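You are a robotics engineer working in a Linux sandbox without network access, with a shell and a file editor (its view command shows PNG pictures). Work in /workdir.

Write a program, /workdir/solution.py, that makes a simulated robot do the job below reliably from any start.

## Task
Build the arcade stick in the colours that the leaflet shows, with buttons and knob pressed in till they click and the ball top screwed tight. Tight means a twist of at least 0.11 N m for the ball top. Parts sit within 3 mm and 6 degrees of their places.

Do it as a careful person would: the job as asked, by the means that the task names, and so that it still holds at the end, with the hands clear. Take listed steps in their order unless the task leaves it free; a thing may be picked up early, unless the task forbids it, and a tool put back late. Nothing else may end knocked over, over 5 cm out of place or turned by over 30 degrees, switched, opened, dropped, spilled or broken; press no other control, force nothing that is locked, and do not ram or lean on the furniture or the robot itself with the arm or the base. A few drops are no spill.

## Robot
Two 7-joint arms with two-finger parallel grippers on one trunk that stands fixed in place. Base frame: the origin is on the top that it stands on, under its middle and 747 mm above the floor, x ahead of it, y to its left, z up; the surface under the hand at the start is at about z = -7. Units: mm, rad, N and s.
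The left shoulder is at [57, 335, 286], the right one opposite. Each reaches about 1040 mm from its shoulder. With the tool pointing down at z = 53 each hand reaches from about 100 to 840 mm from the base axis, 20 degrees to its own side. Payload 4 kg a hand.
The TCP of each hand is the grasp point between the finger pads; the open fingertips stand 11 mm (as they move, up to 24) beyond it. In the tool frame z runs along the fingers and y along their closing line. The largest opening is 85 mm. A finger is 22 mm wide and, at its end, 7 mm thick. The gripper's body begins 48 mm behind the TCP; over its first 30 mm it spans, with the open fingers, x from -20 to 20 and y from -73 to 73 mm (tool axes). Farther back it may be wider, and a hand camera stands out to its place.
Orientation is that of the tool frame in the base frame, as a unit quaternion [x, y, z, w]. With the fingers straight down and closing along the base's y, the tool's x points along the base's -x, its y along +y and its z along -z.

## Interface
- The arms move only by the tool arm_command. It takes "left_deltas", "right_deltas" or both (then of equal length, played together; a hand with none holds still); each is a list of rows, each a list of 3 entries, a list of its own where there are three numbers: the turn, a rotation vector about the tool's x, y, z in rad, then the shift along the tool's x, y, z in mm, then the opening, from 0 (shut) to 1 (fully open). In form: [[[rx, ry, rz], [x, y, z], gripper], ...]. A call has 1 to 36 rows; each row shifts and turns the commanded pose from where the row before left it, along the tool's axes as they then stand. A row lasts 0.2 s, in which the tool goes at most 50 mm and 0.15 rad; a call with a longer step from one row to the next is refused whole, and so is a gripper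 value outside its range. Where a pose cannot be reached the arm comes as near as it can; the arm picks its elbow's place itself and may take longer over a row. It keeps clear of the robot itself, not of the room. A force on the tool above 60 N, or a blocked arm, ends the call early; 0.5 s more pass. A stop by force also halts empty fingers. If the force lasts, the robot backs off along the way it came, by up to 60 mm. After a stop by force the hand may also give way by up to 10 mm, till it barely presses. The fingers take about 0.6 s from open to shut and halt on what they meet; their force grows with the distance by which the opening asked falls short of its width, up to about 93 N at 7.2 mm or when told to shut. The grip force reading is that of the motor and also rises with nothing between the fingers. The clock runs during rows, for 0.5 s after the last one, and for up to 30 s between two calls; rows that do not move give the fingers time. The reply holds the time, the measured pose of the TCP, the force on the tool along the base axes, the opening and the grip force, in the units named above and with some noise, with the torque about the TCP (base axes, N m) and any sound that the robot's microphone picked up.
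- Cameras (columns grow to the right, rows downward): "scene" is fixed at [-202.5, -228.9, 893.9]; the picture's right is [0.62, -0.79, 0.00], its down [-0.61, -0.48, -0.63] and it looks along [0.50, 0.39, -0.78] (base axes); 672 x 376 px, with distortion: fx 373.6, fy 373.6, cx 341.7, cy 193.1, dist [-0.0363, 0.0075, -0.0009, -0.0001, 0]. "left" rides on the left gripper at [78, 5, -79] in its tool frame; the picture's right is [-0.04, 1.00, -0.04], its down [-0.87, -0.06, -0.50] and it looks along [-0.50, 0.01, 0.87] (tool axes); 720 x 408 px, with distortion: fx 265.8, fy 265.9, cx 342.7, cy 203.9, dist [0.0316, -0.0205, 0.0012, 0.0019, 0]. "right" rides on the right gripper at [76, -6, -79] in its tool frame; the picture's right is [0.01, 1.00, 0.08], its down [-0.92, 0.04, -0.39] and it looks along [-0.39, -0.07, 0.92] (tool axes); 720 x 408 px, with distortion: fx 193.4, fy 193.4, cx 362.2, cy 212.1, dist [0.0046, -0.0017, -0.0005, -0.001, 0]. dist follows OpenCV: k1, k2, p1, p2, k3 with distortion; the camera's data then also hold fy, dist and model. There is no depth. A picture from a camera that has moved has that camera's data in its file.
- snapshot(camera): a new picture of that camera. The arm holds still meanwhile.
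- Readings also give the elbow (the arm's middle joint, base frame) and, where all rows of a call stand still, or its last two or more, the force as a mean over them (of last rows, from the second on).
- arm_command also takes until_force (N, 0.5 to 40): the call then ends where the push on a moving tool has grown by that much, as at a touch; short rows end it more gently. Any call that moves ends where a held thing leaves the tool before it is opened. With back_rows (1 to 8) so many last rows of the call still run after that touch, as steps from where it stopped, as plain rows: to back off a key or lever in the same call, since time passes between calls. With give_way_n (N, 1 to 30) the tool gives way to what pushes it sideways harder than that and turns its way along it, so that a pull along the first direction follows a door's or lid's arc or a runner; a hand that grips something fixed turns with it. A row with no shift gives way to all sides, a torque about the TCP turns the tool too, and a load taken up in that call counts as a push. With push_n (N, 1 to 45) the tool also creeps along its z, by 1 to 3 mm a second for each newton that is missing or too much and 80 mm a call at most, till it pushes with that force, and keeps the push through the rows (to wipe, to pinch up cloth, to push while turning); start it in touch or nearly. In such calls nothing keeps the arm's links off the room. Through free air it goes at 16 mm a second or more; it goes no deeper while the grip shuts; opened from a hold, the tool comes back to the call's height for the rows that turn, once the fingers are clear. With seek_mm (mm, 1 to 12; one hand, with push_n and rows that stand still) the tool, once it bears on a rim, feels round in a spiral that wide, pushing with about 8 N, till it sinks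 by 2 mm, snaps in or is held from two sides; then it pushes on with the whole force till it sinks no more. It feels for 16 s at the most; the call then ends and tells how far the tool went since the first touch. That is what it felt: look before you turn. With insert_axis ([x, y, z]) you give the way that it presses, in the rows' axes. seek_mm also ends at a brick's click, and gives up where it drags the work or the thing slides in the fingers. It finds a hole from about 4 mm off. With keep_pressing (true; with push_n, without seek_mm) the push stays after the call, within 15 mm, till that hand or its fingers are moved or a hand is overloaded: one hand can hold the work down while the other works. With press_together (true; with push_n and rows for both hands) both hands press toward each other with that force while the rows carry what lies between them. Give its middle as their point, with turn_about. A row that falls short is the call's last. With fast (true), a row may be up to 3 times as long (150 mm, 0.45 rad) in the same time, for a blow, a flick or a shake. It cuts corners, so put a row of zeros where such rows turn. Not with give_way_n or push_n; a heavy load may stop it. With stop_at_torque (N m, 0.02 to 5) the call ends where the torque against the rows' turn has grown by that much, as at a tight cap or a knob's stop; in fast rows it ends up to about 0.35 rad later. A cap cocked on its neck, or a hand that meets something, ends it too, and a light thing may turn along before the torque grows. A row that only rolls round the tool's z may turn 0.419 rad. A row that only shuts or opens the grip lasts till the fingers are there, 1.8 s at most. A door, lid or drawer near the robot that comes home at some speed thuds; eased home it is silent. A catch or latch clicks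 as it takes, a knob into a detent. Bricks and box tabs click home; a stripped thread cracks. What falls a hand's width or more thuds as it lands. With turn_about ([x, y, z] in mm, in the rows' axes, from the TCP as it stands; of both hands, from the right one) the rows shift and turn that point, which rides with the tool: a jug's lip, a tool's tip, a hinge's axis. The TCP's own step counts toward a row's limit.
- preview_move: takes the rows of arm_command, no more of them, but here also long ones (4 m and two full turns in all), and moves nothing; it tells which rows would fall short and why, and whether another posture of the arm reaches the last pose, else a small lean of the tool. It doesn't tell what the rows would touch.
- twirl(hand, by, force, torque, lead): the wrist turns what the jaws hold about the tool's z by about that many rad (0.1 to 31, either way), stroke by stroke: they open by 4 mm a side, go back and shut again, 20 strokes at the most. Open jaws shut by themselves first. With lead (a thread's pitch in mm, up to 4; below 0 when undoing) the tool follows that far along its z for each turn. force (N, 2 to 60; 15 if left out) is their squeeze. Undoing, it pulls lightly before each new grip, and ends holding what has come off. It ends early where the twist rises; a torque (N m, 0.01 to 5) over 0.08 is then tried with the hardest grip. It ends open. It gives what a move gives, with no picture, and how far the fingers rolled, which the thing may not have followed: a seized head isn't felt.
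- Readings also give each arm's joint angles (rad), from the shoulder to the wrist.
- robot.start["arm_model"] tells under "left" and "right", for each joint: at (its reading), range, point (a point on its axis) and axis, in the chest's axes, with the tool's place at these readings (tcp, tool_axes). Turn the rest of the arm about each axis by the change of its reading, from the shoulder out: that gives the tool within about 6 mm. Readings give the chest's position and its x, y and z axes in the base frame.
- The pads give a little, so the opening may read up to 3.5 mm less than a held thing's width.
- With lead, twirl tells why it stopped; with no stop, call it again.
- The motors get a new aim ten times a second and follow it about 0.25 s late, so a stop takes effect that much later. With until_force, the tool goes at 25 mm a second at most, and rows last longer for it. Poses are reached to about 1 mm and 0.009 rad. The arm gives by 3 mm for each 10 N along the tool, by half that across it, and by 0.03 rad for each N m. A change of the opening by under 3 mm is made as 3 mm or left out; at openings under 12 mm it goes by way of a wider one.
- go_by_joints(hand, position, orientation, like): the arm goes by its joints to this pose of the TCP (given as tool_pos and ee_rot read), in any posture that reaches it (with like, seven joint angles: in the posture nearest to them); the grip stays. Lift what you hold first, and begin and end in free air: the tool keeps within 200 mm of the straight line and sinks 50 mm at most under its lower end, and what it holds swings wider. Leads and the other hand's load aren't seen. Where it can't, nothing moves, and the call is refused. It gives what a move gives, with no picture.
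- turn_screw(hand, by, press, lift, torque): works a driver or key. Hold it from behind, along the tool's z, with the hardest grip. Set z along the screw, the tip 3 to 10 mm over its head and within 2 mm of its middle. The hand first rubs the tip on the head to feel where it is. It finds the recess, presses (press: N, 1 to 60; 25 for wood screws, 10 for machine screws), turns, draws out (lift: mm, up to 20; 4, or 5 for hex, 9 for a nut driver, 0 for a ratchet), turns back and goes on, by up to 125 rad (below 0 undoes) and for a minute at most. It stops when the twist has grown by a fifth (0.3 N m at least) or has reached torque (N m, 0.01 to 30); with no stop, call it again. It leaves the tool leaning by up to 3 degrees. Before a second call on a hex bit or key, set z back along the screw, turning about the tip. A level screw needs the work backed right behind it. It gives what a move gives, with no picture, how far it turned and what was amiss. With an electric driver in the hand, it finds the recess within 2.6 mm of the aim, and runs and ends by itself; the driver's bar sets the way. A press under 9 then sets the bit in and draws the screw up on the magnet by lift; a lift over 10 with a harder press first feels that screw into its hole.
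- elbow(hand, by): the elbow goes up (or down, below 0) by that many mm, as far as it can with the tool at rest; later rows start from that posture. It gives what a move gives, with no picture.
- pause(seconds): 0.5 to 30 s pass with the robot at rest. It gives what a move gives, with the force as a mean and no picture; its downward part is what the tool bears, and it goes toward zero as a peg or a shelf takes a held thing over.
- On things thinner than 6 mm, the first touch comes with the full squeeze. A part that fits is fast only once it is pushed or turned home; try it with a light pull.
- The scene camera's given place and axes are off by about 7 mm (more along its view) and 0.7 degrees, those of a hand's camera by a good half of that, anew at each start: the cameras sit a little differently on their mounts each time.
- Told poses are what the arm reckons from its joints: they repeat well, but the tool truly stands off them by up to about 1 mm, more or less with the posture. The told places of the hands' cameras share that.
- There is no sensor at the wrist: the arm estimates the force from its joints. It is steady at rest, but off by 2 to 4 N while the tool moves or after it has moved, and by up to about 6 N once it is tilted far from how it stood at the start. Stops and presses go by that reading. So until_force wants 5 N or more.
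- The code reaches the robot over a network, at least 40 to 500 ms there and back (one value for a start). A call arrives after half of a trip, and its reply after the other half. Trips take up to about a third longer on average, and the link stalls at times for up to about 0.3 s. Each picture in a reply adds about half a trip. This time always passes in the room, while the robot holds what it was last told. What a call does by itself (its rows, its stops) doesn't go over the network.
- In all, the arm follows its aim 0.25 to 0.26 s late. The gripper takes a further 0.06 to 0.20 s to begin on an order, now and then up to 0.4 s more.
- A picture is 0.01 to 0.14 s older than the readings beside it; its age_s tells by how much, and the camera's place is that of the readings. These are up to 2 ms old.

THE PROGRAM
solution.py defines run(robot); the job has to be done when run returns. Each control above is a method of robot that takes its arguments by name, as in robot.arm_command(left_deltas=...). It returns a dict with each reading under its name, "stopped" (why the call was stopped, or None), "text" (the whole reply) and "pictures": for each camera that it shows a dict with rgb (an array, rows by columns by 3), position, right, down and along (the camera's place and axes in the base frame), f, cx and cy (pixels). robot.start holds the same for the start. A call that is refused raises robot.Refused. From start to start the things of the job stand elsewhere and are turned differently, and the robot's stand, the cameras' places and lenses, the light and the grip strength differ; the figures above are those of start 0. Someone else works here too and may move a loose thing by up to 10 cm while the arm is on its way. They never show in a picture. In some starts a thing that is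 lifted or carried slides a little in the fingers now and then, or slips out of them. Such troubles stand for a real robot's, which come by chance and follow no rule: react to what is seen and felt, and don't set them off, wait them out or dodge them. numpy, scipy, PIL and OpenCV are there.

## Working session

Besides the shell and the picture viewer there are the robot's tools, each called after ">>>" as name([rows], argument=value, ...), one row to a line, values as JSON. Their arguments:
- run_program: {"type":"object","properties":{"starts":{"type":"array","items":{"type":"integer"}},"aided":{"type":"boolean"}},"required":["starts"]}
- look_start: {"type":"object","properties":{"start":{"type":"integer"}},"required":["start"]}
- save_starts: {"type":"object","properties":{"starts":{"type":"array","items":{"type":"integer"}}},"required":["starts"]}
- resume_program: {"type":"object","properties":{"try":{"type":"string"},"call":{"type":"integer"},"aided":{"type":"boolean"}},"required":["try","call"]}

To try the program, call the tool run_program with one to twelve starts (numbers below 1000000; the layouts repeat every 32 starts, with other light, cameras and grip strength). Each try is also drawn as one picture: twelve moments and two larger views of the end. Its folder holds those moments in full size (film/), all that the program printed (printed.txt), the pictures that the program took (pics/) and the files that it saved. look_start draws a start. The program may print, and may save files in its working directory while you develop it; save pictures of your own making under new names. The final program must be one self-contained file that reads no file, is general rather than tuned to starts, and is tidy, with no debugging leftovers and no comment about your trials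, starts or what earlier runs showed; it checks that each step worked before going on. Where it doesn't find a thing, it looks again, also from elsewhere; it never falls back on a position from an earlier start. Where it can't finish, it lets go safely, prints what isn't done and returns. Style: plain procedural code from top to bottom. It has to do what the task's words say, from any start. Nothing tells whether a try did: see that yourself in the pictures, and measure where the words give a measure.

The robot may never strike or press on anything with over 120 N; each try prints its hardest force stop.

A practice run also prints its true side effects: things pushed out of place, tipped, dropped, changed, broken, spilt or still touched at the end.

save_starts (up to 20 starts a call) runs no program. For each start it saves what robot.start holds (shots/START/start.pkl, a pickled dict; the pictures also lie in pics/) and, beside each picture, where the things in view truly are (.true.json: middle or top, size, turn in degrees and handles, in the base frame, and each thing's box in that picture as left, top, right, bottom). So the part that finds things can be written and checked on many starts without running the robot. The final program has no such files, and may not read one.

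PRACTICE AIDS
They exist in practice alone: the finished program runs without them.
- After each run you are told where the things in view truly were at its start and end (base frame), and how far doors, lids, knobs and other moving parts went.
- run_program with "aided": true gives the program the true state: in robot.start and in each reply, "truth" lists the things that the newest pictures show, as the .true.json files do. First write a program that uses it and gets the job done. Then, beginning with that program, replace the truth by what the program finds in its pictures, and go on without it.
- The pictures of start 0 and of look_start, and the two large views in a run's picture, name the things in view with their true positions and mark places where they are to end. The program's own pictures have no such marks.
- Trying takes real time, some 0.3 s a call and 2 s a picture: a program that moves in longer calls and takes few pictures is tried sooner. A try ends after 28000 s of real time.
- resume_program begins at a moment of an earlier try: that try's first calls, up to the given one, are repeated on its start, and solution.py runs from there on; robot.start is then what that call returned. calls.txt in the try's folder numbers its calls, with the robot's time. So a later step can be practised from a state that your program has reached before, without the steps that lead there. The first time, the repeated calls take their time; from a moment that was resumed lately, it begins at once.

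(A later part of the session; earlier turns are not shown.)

View /workdir/runs/033_start389/film.png

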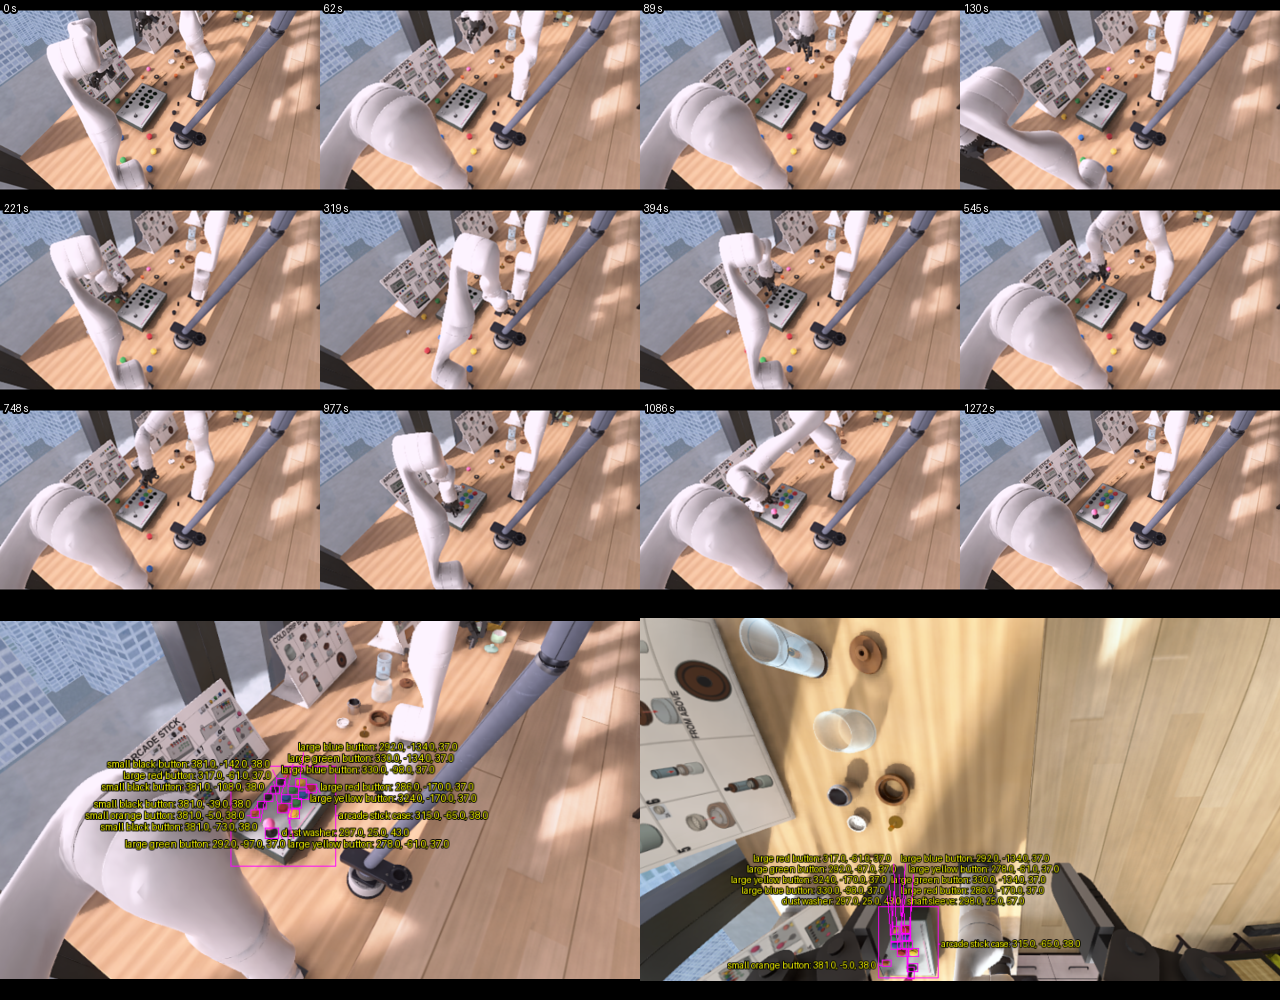

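>>> run_program(starts=[396,397,398,399,400,401,402,403,404,405])

```text
start 396: the program ran to its end; ended at 1046 s after 445 calls; force stops 0; side effects: none; picture: runs/034_start396/film.png
truly, at the start (base frame, mm): arcade stick case middle [300.0, 12.0, 37.0], turned -92.0 degrees; shaft sleeve middle [431.0, 172.0, 7.0], turned 153.0 degrees; dust washer middle [361.0, -292.0, 13.0], turned 84.0 degrees; large red button middle [131.0, 9.0, 6.0], turned -55.0 degrees; large yellow button middle [402.0, 224.0, 6.0], turned -180.0 degrees; large green button middle [421.0, 298.0, 6.0], turned 30.0 degrees; large blue button middle [163.0, 156.0, 6.0], turned 178.0 degrees; large blue button middle [398.0, 450.0, 6.0], turned -24.0 degrees; large green button middle [267.0, 273.0, 6.0], turned 124.0 degrees; large yellow button middle [323.0, 430.0, 6.0], turned 123.0 degrees; large red button middle [36.0, 232.0, 6.0], turned -36.0 degrees; small orange button middle [443.0, -61.0, 5.0], turned 111.0 degrees; small black button middle [550.0, -301.0, 5.0], turned 146.0 degrees; small black button middle [243.0, -171.0, 5.0], turned -149.0 degrees; small black button middle [118.0, -173.0, 5.0], turned -72.0 degrees; small black button middle [162.0, -71.0, 5.0], turned 89.0 degrees
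truly, at the end (base frame, mm): arcade stick case middle [329.0, 0.0, 37.0], turned -92.0 degrees; shaft sleeve middle [314.0, 90.0, 55.0], turned 21.0 degrees; dust washer middle [314.0, 90.0, 42.0], turned 71.0 degrees; large red button middle [331.0, 4.0, 35.0], turned -101.0 degrees; large yellow button middle [343.0, -33.0, 35.0], turned 79.0 degrees; large green button middle [305.0, -32.0, 35.0], turned -53.0 degrees; large blue button middle [335.0, -105.0, 35.0], turned 178.0 degrees; large blue button middle [293.0, 5.0, 35.0], turned -53.0 degrees; large green button middle [342.0, -69.0, 35.0], turned 129.0 degrees; large yellow button middle [304.0, -68.0, 35.0], turned 80.0 degrees; large red button middle [297.0, -103.0, 35.0], turned -105.0 degrees; small black button middle [395.0, 24.0, 37.0], turned -148.0 degrees; small black button middle [393.0, -44.0, 37.0], turned 146.0 degrees; small black button middle [394.0, -10.0, 37.0], turned 76.0 degrees; small orange button middle [397.0, 58.0, 37.0], turned 29.0 degrees; volume knob middle [398.0, 108.0, 52.0], turned 108.0 degrees
The stick is built.

start 397: the program ran to its end; ended at 1271 s after 491 calls; force stops 0; side effects: none; picture: runs/034_start397/film.png
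truly, at the start (base frame, mm): arcade stick case middle [303.0, 163.0, 37.0], turned -88.0 degrees; dust washer middle [414.0, -128.0, 12.0], turned 79.0 degrees; large red button middle [262.0, 485.0, 6.0], turned -110.0 degrees; large blue button middle [164.0, 351.0, 6.0], turned -122.0 degrees; large green button middle [401.0, 368.0, 6.0], turned -106.0 degrees; large yellow button middle [314.0, 358.0, 6.0], turned -18.0 degrees; large yellow button middle [419.0, 442.0, 6.0], turned -98.0 degrees; large green button middle [413.0, 591.0, 6.0], turned -106.0 degrees; large blue button middle [464.0, 158.0, 6.0], turned 24.0 degrees; small orange button middle [123.0, -7.0, 4.0], turned -147.0 degrees; small black button middle [223.0, -18.0, 4.0], turned 82.0 degrees; small black button middle [465.0, 35.0, 4.0], turned -3.0 degrees; small black button middle [324.0, -18.0, 4.0], turned 0.0 degrees; small orange button middle [159.0, 209.0, 4.0], turned -23.0 degrees; volume knob middle [471.0, 219.0, 1.0], turned 87.0 degrees; ball top middle [135.0, -148.0, 8.0], turned 177.0 degrees
truly, at the end (base frame, mm): arcade stick case middle [303.0, 163.0, 37.0], turned -88.0 degrees; shaft sleeve middle [282.0, 254.0, 55.0], turned 105.0 degrees; dust washer middle [282.0, 254.0, 42.0], turned -14.0 degrees; large red button middle [305.0, 167.0, 35.0], turned 126.0 degrees; large blue button middle [283.0, 93.0, 35.0], turned 67.0 degrees; large green button middle [322.0, 95.0, 35.0], turned -97.0 degrees; large yellow button middle [317.0, 58.0, 35.0], turned -21.0 degrees; large yellow button middle [267.0, 166.0, 35.0], turned -168.0 degrees; large green button middle [282.0, 130.0, 35.0], turned 119.0 degrees; large blue button middle [320.0, 131.0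, 35.0], turned -39.0 degrees; large red button middle [279.0, 57.0, 35.0], turned 78.0 degrees; small orange button middle [368.0, 227.0, 37.0], turned 107.0 degrees; small black button middle [373.0, 89.0, 37.0], turned 145.0 degrees; small black button middle [371.0, 158.0, 37.0], turned 79.0 degrees; small black button middle [372.0, 124.0, 37.0], turned 65.0 degrees; small black button middle [369.0, 193.0, 37.0], turned -32.0 degrees
black small button for hole 2: the fingers did not close on the part
The stick is built.

start 398: the program ran to its end; ended at 1616 s after 476 calls; force stops 0; side effects: none; picture: runs/034_start398/film.png
truly, at the start (base frame, mm): arcade stick case middle [227.0, -21.0, 43.0], turned 170.0 degrees; shaft sleeve middle [462.0, -343.0, 12.0], turned 1.0 degrees; dust washer middle [323.0, -250.0, 19.0], turned 91.0 degrees; large red button middle [420.0, 302.0, 12.0], turned 99.0 degrees; large yellow button middle [381.0, 413.0, 12.0], turned 98.0 degrees; large green button middle [287.0, 286.0, 12.0], turned 65.0 degrees; large blue button middle [214.0, 279.0, 12.0], turned 109.0 degrees; large green button middle [307.0, 158.0, 12.0], turned 141.0 degrees; large yellow button middle [408.0, 202.0, 12.0], turned -102.0 degrees; large red button middle [407.0, 144.0, 12.0], turned 173.0 degrees; small orange button middle [104.0, -197.0, 10.0], turned 10.0 degrees; small black button middle [392.0, -317.0, 10.0], turned 107.0 degrees; small black button middle [125.0, -255.0, 10.0], turned -61.0 degrees; small black button middle [425.0, 88.0, 10.0], turned 47.0 degrees; small black button middle [433.0, -86.0, 10.0], turned -144.0 degrees; small orange button middle [234.0, -286.0, 10.0], turned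 -59.0 degrees
truly, at the end (base frame, mm): arcade stick case middle [227.0, -21.0, 43.0], turned 170.0 degrees; shaft sleeve middle [462.0, -343.0, 12.0], turned 1.0 degrees; dust washer middle [323.0, -250.0, 19.0], turned 91.0 degrees; large red button middle [420.0, 302.0, 12.0], turned 99.0 degrees; large green button middle [287.0, 286.0, 12.0], turned 65.0 degrees; large blue button middle [214.0, 279.0, 12.0], turned 109.0 degrees; large green button middle [307.0, 158.0, 12.0], turned 141.0 degrees; large yellow button middle [408.0, 202.0, 12.0], turned -102.0 degrees; large red button middle [407.0, 144.0, 12.0], turned 173.0 degrees; small black button middle [174.0, -80.0, 43.0], turned -169.0 degrees; small black button middle [139.0, -74.0, 43.0], turned -111.0 degrees; small black button middle [242.0, -93.0, 43.0], turned -92.0 degrees; small black button middle [208.0, -86.0, 43.0], turned -161.0 degrees; small orange button middle [276.0, -99.0, 43.0], turned 116.0 degrees; volume knob middle [528.0, 218.0, 7.0], turned 93.0 degrees; ball top middle [25.0, -235.0, 14.0], turned 20.0 degrees
grey knob: the fingers did not close on the part
grey knob: no arm can get there
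Stopped: the grey knob could not be fitted
Not done: grey knob, red large button for hole 7, yellow large button for hole 8, green large button for hole 9, blue large button for hole 10, blue large button for hole 11, green large button for hole 12, yellow large button for hole 13, red large button for hole 14, black sleeve, black washer, pink ball

start 399: the program ran to its end; ended at 1278 s after 469 calls; force stops 0; side effects: none; picture: runs/034_start399/film.png
truly, at the start (base frame, mm): arcade stick case middle [343.0, 366.0, 37.0], turned 87.0 degrees; shaft sleeve middle [163.0, 407.0, 6.0], turned 142.0 degrees; dust washer middle [286.0, 50.0, 13.0], turned 113.0 degrees; large red button middle [221.0, 753.0, 6.0], turned -8.0 degrees; large blue button middle [483.0, 657.0, 6.0], turned -114.0 degrees; large green button middle [338.0, 691.0, 6.0], turned -97.0 degrees; large yellow button middle [83.0, 648.0, 6.0], turned 35.0 degrees; large yellow button middle [143.0, 570.0, 6.0], turned 155.0 degrees; large green button middle [529.0, 530.0, 6.0], turned 95.0 degrees; large blue button middle [352.0, 9.0, 6.0], turned 36.0 degrees; large red button middle [206.0, 191.0, 6.0], turned 170.0 degrees; small orange button middle [416.0, 78.0, 4.0], turned -44.0 degrees; small black button middle [142.0, 22.0, 4.0], turned -74.0 degrees; small black button middle [507.0, 755.0, 4.0], turned 76.0 degrees; small black button middle [400.0, 600.0, 4.0], turned -145.0 degrees; small black button middle [110.0, 403.0, 4.0], turned -59.0 degrees
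truly, at the end (base frame, mm): arcade stick case middle [340.0, 364.0, 37.0], turned 86.0 degrees; shaft sleeve middle [352.0, 271.0, 56.0], turned 97.0 degrees; dust washer middle [352.0, 271.0, 43.0], turned 146.0 degrees; large red button middle [376.0, 468.0, 36.0], turned 175.0 degrees; large blue button middle [367.0, 432.0, 36.0], turned 80.0 degrees; large green button middle [328.0, 434.0, 36.0], turned 100.0 degrees; large yellow button middle [337.0, 471.0, 36.0], turned -151.0 degrees; large yellow button middle [376.0, 357.0, 36.0], turned 19.0 degrees; large green button middle [365.0, 395.0, 36.0], turned 54.0 degrees; large blue button middle [326.0, 397.0, 36.0], turned 80.0 degrees; large red button middle [337.0, 360.0, 36.0], turned 173.0 degrees; small orange button middle [268.0, 306.0, 37.0], turned -24.0 degrees; small black button middle [270.0, 341.0, 37.0], turned -26.0 degrees; small black button middle [275.0, 411.0, 37.0], turned -71.0 degrees; small black button middle [273.0, 376.0, 37.0], turned -108.0 degrees; small black button middle [277.0, 446.0, 37.0], turned -30.0 degrees
The stick is built.

start 400: the program ran to its end; ended at 1127 s after 426 calls; force stops 0; side effects: none; picture: runs/034_start400/film.png
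truly, at the start (base frame, mm): arcade stick case middle [334.0, -79.0, 45.0], turned -91.0 degrees; shaft sleeve middle [206.0, -349.0, 14.0], turned -170.0 degrees; dust washer middle [398.0, -342.0, 20.0], turned 93.0 degrees; large red button middle [497.0, -68.0, 13.0], turned 91.0 degrees; large blue button middle [482.0, 120.0, 13.0], turned -148.0 degrees; large green button middle [279.0, 254.0, 13.0], turned -63.0 degrees; large yellow button middle [234.0, 349.0, 13.0], turned 166.0 degrees; large yellow button middle [311.0, 167.0, 13.0], turned -124.0 degrees; large green button middle [137.0, 27.0, 13.0], turned -45.0 degrees; large blue button middle [96.0, 224.0, 13.0], turned 66.0 degrees; large red button middle [549.0, 178.0, 13.0], turned 143.0 degrees; small orange button middle [141.0, -52.0, 12.0], turned -11.0 degrees; small black button middle [130.0, -187.0, 12.0], turned -171.0 degrees; small black button middle [261.0, -304.0, 12.0], turned -32.0 degrees; small black button middle [482.0, -298.0, 12.0], turned 45.0 degrees; small black button middle [158.0, -296.0, 12.0], turned -54.0 degrees
truly, at the end (base frame, mm): arcade stick case middle [336.0, -81.0, 45.0], turned -92.0 degrees; shaft sleeve middle [320.0, 13.0, 65.0], turned 159.0 degrees; dust washer middle [320.0, 12.0, 51.0], turned 79.0 degrees; large red button middle [338.0, -77.0, 44.0], turned 77.0 degrees; large blue button middle [351.0, -115.0, 44.0], turned 108.0 degrees; large green button middle [311.0, -114.0, 44.0], turned -123.0 degrees; large yellow button middle [298.0, -76.0, 44.0], turned 91.0 degrees; large yellow button middle [343.0, -190.0, 44.0], turned -110.0 degrees; large green button middle [350.0, -153.0, 44.0], turned -5.0 degrees; large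 blue button middle [310.0, -152.0, 44.0], turned 95.0 degrees; large red button middle [303.0, -189.0, 44.0], turned 98.0 degrees; small orange button middle [407.0, -20.0, 45.0], turned -86.0 degrees; small black button middle [405.0, -91.0, 45.0], turned 54.0 degrees; small black button middle [406.0, -56.0, 45.0], turned -47.0 degrees; small black button middle [404.0, -127.0, 45.0], turned -4.0 degrees; small black button middle [403.0, -163.0, 45.0], turned 21.0 degrees
The stick is built.

start 401: the program ran to its end; ended at 2683 s after 840 calls; force stops 0; side effects: none; picture: runs/034_start401/film.png
truly, at the start (base frame, mm): arcade stick case middle [280.0, 255.0, 37.0], turned -83.0 degrees; shaft sleeve middle [353.0, -110.0, 8.0], turned -113.0 degrees; dust washer middle [285.0, -11.0, 14.0], turned 95.0 degrees; large red button middle [407.0, 590.0, 8.0], turned 17.0 degrees; large yellow button middle [76.0, 36.0, 8.0], turned 105.0 degrees; large green button middle [510.0, -132.0, 8.0], turned 165.0 degrees; large blue button middle [96.0, 694.0, 8.0], turned -57.0 degrees; large blue button middle [353.0, 95.0, 8.0], turned -116.0 degrees; large green button middle [48.0, 489.0, 8.0], turned 66.0 degrees; large yellow button middle [380.0, 486.0, 8.0], turned -59.0 degrees; large red button middle [254.0, 511.0, 8.0], turned -97.0 degrees; small orange button middle [157.0, 115.0, 6.0], turned -29.0 degrees; small black button middle [211.0, 598.0, 6.0], turned -122.0 degrees; small black button middle [291.0, 430.0, 6.0], turned -7.0 degrees; small black button middle [250.0, 421.0, 6.0], turned -98.0 degrees; small black button middle [133.0, 219.0, 6.0], turned 22.0 degrees
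truly, at the end (base frame, mm): arcade stick case middle [271.0, 253.0, 37.0], turned -90.0 degrees; large red button middle [245.0, 154.0, 36.0], turned 39.0 degrees; large yellow button middle [286.0, 222.0, 36.0], turned 53.0 degrees; large green button middle [286.0, 188.0, 36.0], turned -172.0 degrees; large blue button middle [237.0, 256.0, 36.0], turned -121.0 degrees; large blue button middle [281.0, 154.0, 36.0], turned -104.0 degrees; large green button middle [250.0, 222.0, 36.0], turned -30.0 degrees; large yellow button middle [250.0, 188.0, 36.0], turned 86.0 degrees; large red button middle [273.0, 257.0, 36.0], turned -15.0 degrees; small orange button middle [335.0, 149.0, 37.0], turned 21.0 degrees; small black button middle [334.0, 278.0, 37.0], turned 92.0 degrees; small black button middle [334.0, 181.0, 37.0], turned -18.0 degrees; small black button middle [334.0, 214.0, 37.0], turned -108.0 degrees; small black button middle [334.0, 246.0, 37.0], turned -22.0 degrees; small orange button middle [334.0, 311.0, 37.0], turned -95.0 degrees; volume knob middle [333.0, 359.0, 51.0], turned 123.0 degrees
yellow large button for hole 8: the fingers did not close on the part
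yellow large button for hole 13: no arm can get there
yellow large button for hole 13: the fingers did not close on the part
yellow large button for hole 13: the fingers did not close on the part
yellow large button for hole 13: the fingers did not close on the part
yellow large button for hole 13: the fingers did not close on the part
The stick is built.

start 402: the program ran to its end; ended at 1293 s after 562 calls; force stops 0; side effects: none; picture: runs/034_start402/film.png
truly, at the start (base frame, mm): arcade stick case middle [339.0, -13.0, 41.0], turned 103.0 degrees; shaft sleeve middle [490.0, 32.0, 9.0], turned 133.0 degrees; dust washer middle [289.0, -299.0, 16.0], turned 82.0 degrees; large red button middle [425.0, 252.0, 9.0], turned 52.0 degrees; large blue button middle [485.0, 335.0, 9.0], turned -101.0 degrees; large green button middle [244.0, 393.0, 9.0], turned -94.0 degrees; large yellow button middle [92.0, 185.0, 9.0], turned 74.0 degrees; large yellow button middle [107.0, 42.0, 9.0], turned -21.0 degrees; large green button middle [86.0, -28.0, 9.0], turned -13.0 degrees; large blue button middle [286.0, 322.0, 9.0], turned 162.0 degrees; large red button middle [228.0, 238.0, 9.0], turned 99.0 degrees; small orange button middle [375.0, -248.0, 7.0], turned 137.0 degrees; small black button middle [174.0, 1.0, 7.0], turned 75.0 degrees; small black button middle [208.0, -286.0, 7.0], turned 83.0 degrees; small black button middle [401.0, -381.0, 7.0], turned -110.0 degrees; small black button middle [137.0, -93.0, 7.0], turned -31.0 degrees
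truly, at the end (base frame, mm): arcade stick case middle [339.0, -13.0, 41.0], turned 103.0 degrees; shaft sleeve middle [377.0, -101.0, 61.0], turned 101.0 degrees; dust washer middle [377.0, -101.0, 47.0], turned -109.0 degrees; large red button middle [344.0, 101.0, 40.0], turned -93.0 degrees; large blue button middle [346.0, 63.0, 40.0], turned -23.0 degrees; large green button middle [307.0, 54.0, 40.0], turned 120.0 degrees; large yellow button middle [305.0, 92.0, 40.0], turned 58.0 degrees; large yellow button middle [377.0, -8.0, 40.0], turned 132.0 degrees; large green button middle [355.0, 26.0, 40.0], turned -54.0 degrees; large blue button middle [315.0, 17.0, 40.0], turned -135.0 degrees; large red button middle [338.0, -17.0, 40.0], turned 142.0 degrees; small orange button middle [285.0, -90.0, 41.0], turned -158.0 degrees; small black button middle [269.0, -20.0, 41.0], turned -178.0 degrees; small black button middle [261.0, 15.0, 41.0], turned 23.0 degrees; small black button middle [253.0, 50.0, 41.0], turned -171.0 degrees; small black button middle [277.0, -55.0, 41.0], turned 77.0 degrees
The stick is built.

start 403: the program ran to its end; ended at 1165 s after 436 calls; force stops 0; side effects: none; picture: runs/034_start403/film.png
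truly, at the start (base frame, mm): arcade stick case middle [244.0, 96.0, 34.0], turned -85.0 degrees; dust washer middle [338.0, -147.0, 11.0], turned 105.0 degrees; large red button middle [204.0, 361.0, 4.0], turned 147.0 degrees; large blue button middle [72.0, 183.0, 4.0], turned -69.0 degrees; large green button middle [250.0, 468.0, 4.0], turned 167.0 degrees; large yellow button middle [344.0, 290.0, 4.0], turned 88.0 degrees; large yellow button middle [292.0, 569.0, 4.0], turned 42.0 degrees; large green button middle [3.0, 188.0, 4.0], turned 79.0 degrees; large blue button middle [469.0, 463.0, 4.0], turned 107.0 degrees; large red button middle [134.0, 537.0, 4.0], turned -107.0 degrees; small orange button middle [444.0, -261.0, 3.0], turned -113.0 degrees; small black button middle [263.0, -191.0, 3.0], turned 138.0 degrees; small black button middle [176.0, -91.0, 3.0], turned 132.0 degrees; small black button middle [168.0, -215.0, 3.0], turned -110.0 degrees; small black button middle [342.0, -293.0, 3.0], turned 64.0 degrees; small orange button middle [456.0, -130.0, 3.0], turned -81.0 degrees
truly, at the end (base frame, mm): arcade stick case middle [244.0, 96.0, 34.0], turned -85.0 degrees; shaft sleeve middle [219.0, 181.0, 52.0], turned 136.0 degrees; dust washer middle [220.0, 181.0, 39.0], turned 9.0 degrees; large red button middle [246.0, 100.0, 33.0], turned 125.0 degrees; large blue button middle [262.0, 66.0, 33.0], turned 165.0 degrees; large green button middle [226.0, 63.0, 33.0], turned 27.0 degrees; large yellow button middle [263.0, -4.0, 33.0], turned 113.0 degrees; large yellow button middle [209.0, 97.0, 33.0], turned -11.0 degrees; large green button middle [265.0, 32.0, 33.0], turned -59.0 degrees; large blue button middle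 [229.0, 28.0, 33.0], turned 41.0 degrees; large red button middle [226.0, -7.0, 33.0], turned 100.0 degrees; small orange button middle [318.0, -4.0, 34.0], turned 32.0 degrees; small black button middle [309.0, 94.0, 34.0], turned 120.0 degrees; small black button middle [306.0, 127.0, 34.0], turned 146.0 degrees; small black button middle [315.0, 29.0, 34.0], turned -26.0 degrees; small black button middle [312.0, 62.0, 34.0], turned 43.0 degrees
The stick is built.

start 404: the program ran to its end; ended at 1529 s after 606 calls; force stops 0; side effects: none; picture: runs/034_start404/film.png
truly, at the start (base frame, mm): arcade stick case middle [274.0, -92.0, 42.0], turned -90.0 degrees; shaft sleeve middle [413.0, -104.0, 13.0], turned 40.0 degrees; dust washer middle [288.0, -331.0, 19.0], turned 92.0 degrees; large red button middle [148.0, 120.0, 12.0], turned -2.0 degrees; large yellow button middle [507.0, 233.0, 12.0], turned 141.0 degrees; large green button middle [214.0, 252.0, 12.0], turned 80.0 degrees; large blue button middle [318.0, 107.0, 12.0], turned -149.0 degrees; large blue button middle [338.0, 201.0, 12.0], turned -132.0 degrees; large green button middle [452.0, -5.0, 12.0], turned 18.0 degrees; large yellow button middle [233.0, 160.0, 12.0], turned -148.0 degrees; large red button middle [267.0, 323.0, 12.0], turned -154.0 degrees; small orange button middle [431.0, -158.0, 11.0], turned 96.0 degrees; small black button middle [433.0, -235.0, 11.0], turned 147.0 degrees; small black button middle [396.0, -456.0, 11.0], turned 11.0 degrees; small black button middle [178.0, -481.0, 11.0], turned -33.0 degrees; small orange button middle [143.0, -218.0, 11.0], turned 169.0 degrees
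truly, at the end (base frame, mm): arcade stick case middle [267.0, -94.0, 42.0], turned -96.0 degrees; shaft sleeve middle [259.0, -6.0, 60.0], turned -44.0 degrees; dust washer middle [259.0, -5.0, 47.0], turned 87.0 degrees; large red button middle [228.0, -191.0, 41.0], turned -52.0 degrees; large yellow button middle [238.0, -157.0, 41.0], turned -149.0 degrees; large green button middle [241.0, -122.0, 41.0], turned 139.0 degrees; large blue button middle [265.0, -195.0, 41.0], turned -141.0 degrees; large blue button middle [232.0, -86.0, 41.0], turned -136.0 degrees; large green button middle [274.0, -161.0, 41.0], turned 29.0 degrees; large yellow button middle [278.0, -126.0, 41.0], turned 140.0 degrees; large red button middle [269.0, -90.0, 41.0], turned 92.0 degrees; small orange button middle [337.0, -43.0, 42.0], turned 30.0 degrees; small black button middle [333.0, -75.0, 42.0], turned 113.0 degrees; small black button middle [330.0, -108.0, 42.0], turned 23.0 degrees; small black button middle [322.0, -174.0, 42.0], turned 125.0 degrees; small black button middle [326.0, -141.0, 42.0], turned 69.0 degrees
black small button for hole 3: the part did not click
black small button for hole 4: the right arm stopped on its way: stopped (right hand): the held thing left the tool; the commanded pose is now the measured one
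yellow large button for hole 8: the fingers did not close on the part
The stick is built.

start 405: the program ran to its end; ended at 1227 s after 575 calls; force stops 0; side effects: none; picture: runs/034_start405/film.png
truly, at the start (base frame, mm): arcade stick case middle [341.0, 96.0, 46.0], turned -91.0 degrees; shaft sleeve middle [362.0, -318.0, 14.0], turned -32.0 degrees; dust washer middle [396.0, -159.0, 21.0], turned -111.0 degrees; large red button middle [406.0, 400.0, 13.0], turned -68.0 degrees; large yellow button middle [320.0, -196.0, 13.0], turned 147.0 degrees; large green button middle [167.0, 414.0, 13.0], turned -85.0 degrees; large blue button middle [263.0, -238.0, 13.0], turned -114.0 degrees; large blue button middle [274.0, 410.0, 13.0], turned 158.0 degrees; large green button middle [270.0, -164.0, 13.0], turned -169.0 degrees; large yellow button middle [204.0, 121.0, 13.0], turned -23.0 degrees; large red button middle [211.0, 441.0, 13.0], turned -58.0 degrees; small orange button middle [275.0, 343.0, 12.0], turned -170.0 degrees; small black button middle [475.0, -186.0, 12.0], turned -56.0 degrees; small black button middle [470.0, -254.0, 12.0], turned 170.0 degrees; small black button middle [148.0, -172.0, 12.0], turned 160.0 degrees; small black button middle [437.0, 330.0, 12.0], turned 85.0 degrees
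truly, at the end (base frame, mm): arcade stick case middle [338.0, 98.0, 46.0], turned -90.0 degrees; shaft sleeve middle [319.0, 194.0, 66.0], turned -62.0 degrees; dust washer middle [319.0, 194.0, 52.0], turned -122.0 degrees; large red button middle [340.0, 103.0, 45.0], turned 177.0 degrees; large yellow button middle [354.0, 64.0, 45.0], turned 152.0 degrees; large green button middle [314.0, 64.0, 45.0], turned 141.0 degrees; large blue button middle [348.0, -13.0, 45.0], turned 8.0 degrees; large blue button middle [299.0, 103.0, 45.0], turned 132.0 degrees; large green button middle [354.0, 26.0, 45.0], turned -33.0 degrees; large yellow button middle [314.0, 26.0, 45.0], turned -153.0 degrees; large red button middle [307.0, -13.0, 45.0], turned 170.0 degrees; small orange button middle [408.0, -19.0, 46.0], turned -152.0 degrees; small black button middle [408.0, 17.0, 46.0], turned 170.0 degrees; small black button middle [408.0, 54.0, 46.0], turned 143.0 degrees; small black button middle [409.0, 126.0, 46.0], turned 116.0 degrees; small black button middle [408.0, 90.0, 46.0], turned -106.0 degrees
black small button for hole 3: the fingers did not close on the part
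The stick is built.
```

```bash
cd /workdir; cat dev/fin.py; cat dev/seq.py; python3 dev/seq.py 034_start398
```

```text
# views of a final-build run, recalibrated offline
class Fin(Log):
    def __init__(s,d):
        s.d=d;D='runs/'+d+'/'
        P=sorted((p for p in os.listdir(D+'pics') if p.endswith('.png') and not p.startswith('000_')),key=lambda p:int(p.split('_')[0]))
        s.seq=''.join({'arm_command':'a','go_by_joints':'g','snapshot':'S'}.get(l.split()[3],'?') for l in open(D+'calls.txt'))
        I=[i for i,c in enumerate(s.seq) if c=='S'];s.snaps={i:(p,p.split('_')[1][:-4],85) for i,p in zip(I,P)}
        S=s.S=pickle.load(open(f'shots/{int(d.split("start")[1])}/start.pkl','rb'));s.mount={}
        for h in HANDS:
            v=make_view(S['pictures'][h],S,h);t,R=v['tool'];s.mount[h]=((v['eye']-t)@R,v['axes']@R)
        s.trims=dict.fromkeys(HANDS,np.zeros(6));trims={}
        for end in [m.start() for m in re.finditer('Saaaa',s.seq)][:2]:
            V=s.before(end,6);V=[v for v in V if v['hand']==V[-1]['hand']]
            sg=[(v,sight_case(v,45,())) for v in V];s.case,trims[V[-1]['hand']],w=calibrate([x for x in sg if x[1] is not None]);print(s.case.round(2),round(w,2))
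        s.trims=trims;s.table=s.case[2]-50*s.case[4]
import cv2,numpy as np,glob,json,os,sys
D='runs/'+sys.argv[1]+'/'
P=sorted((p for p in os.listdir(D+'pics') if p.endswith('.png') and not p.startswith('000_')),key=lambda p:int(p.split('_')[0]))
L=[l.split() for l in open(D+'calls.txt')];s=''.join({'arm_command':'a','go_by_joints':'g','snapshot':'S'}.get(l[3],'?') for l in L)
I=[i for i,c in enumerate(s) if c=='S']
if len(sys.argv)<3:
    for i in range(0,len(s),100): print(i+1,L[i][1],s[i:i+100])
else:
    a,b=int(sys.argv[2]),int(sys.argv[3]);ims=[]
    for p,i in zip(P,I):
        if a<=i<=b and (len(sys.argv)<5 or s[i+1]=='a'):
            j=json.load(open(D+'pics/'+p[:-4]+'.json'));t=f"{i} {s[i:i+7].split('g')[0]} {np.round(j['position']).astype(int)}"
            ims.append(cv2.putText(cv2.resize(cv2.imread(D+'pics/'+p),(320,181),interpolation=cv2.INTER_AREA),t,(3,15),0,.45,(0,255,255),1))
    ims=ims[:28];ims+=[ims[0]*0]*(-len(ims)%4)
    cv2.imwrite('dev/a.png',np.vstack([np.hstack(ims[i:i+4]) for i in range(0,len(ims),4)]))
1 19.3 ggSgSgSgSggSgSgSgSgSgSgSgSgSgSgSgSgSaaaaggggSgSgSgSgSgSgSaaaagSgSaaaagSaaaaagSaaaagSaaaagSaaaaagSaaa
101 292.4 agSaaaagSaaaagSaaaagSaaaagSaaaagSaaaagSaaaagSaaaagSaaaaaaaaaaaaagSaaaagSaaaagSaaaagSaaaaaagSgSgSgSgS
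201 535.5 gSgSgSgSgSgSggSgSgSgSgSgSgSgSggSggSgSgSgSgSgSgSgggSgSgSgSgSgSgSggSaaaggSgSgSgSgSgSgSgSgSgSgSggSgSgSg
301 915.2 SgSgSgSgSggSggSggSggSggSgSgSgSgSgSgSgSgggSgSgSgSgSgSgSggSaaaggSgSgSgSgSgSgSgSggSggSggSgSggSggSgSgSgS
401 1320.5 gSgSggSgSgSgSgSgSggSggSggSgSgggSgggSggSggSgSgSgSgSgSgggSgSgSgSgSgSgSggSaaagg
```

>>> save_starts(starts=[398,401])

```text
shots/398: start.pkl, pics/000_scene.true.json, pics/000_right.true.json, pics/000_left.true.json
shots/401: start.pkl, pics/000_scene.true.json, pics/000_right.true.json, pics/000_left.true.json
```

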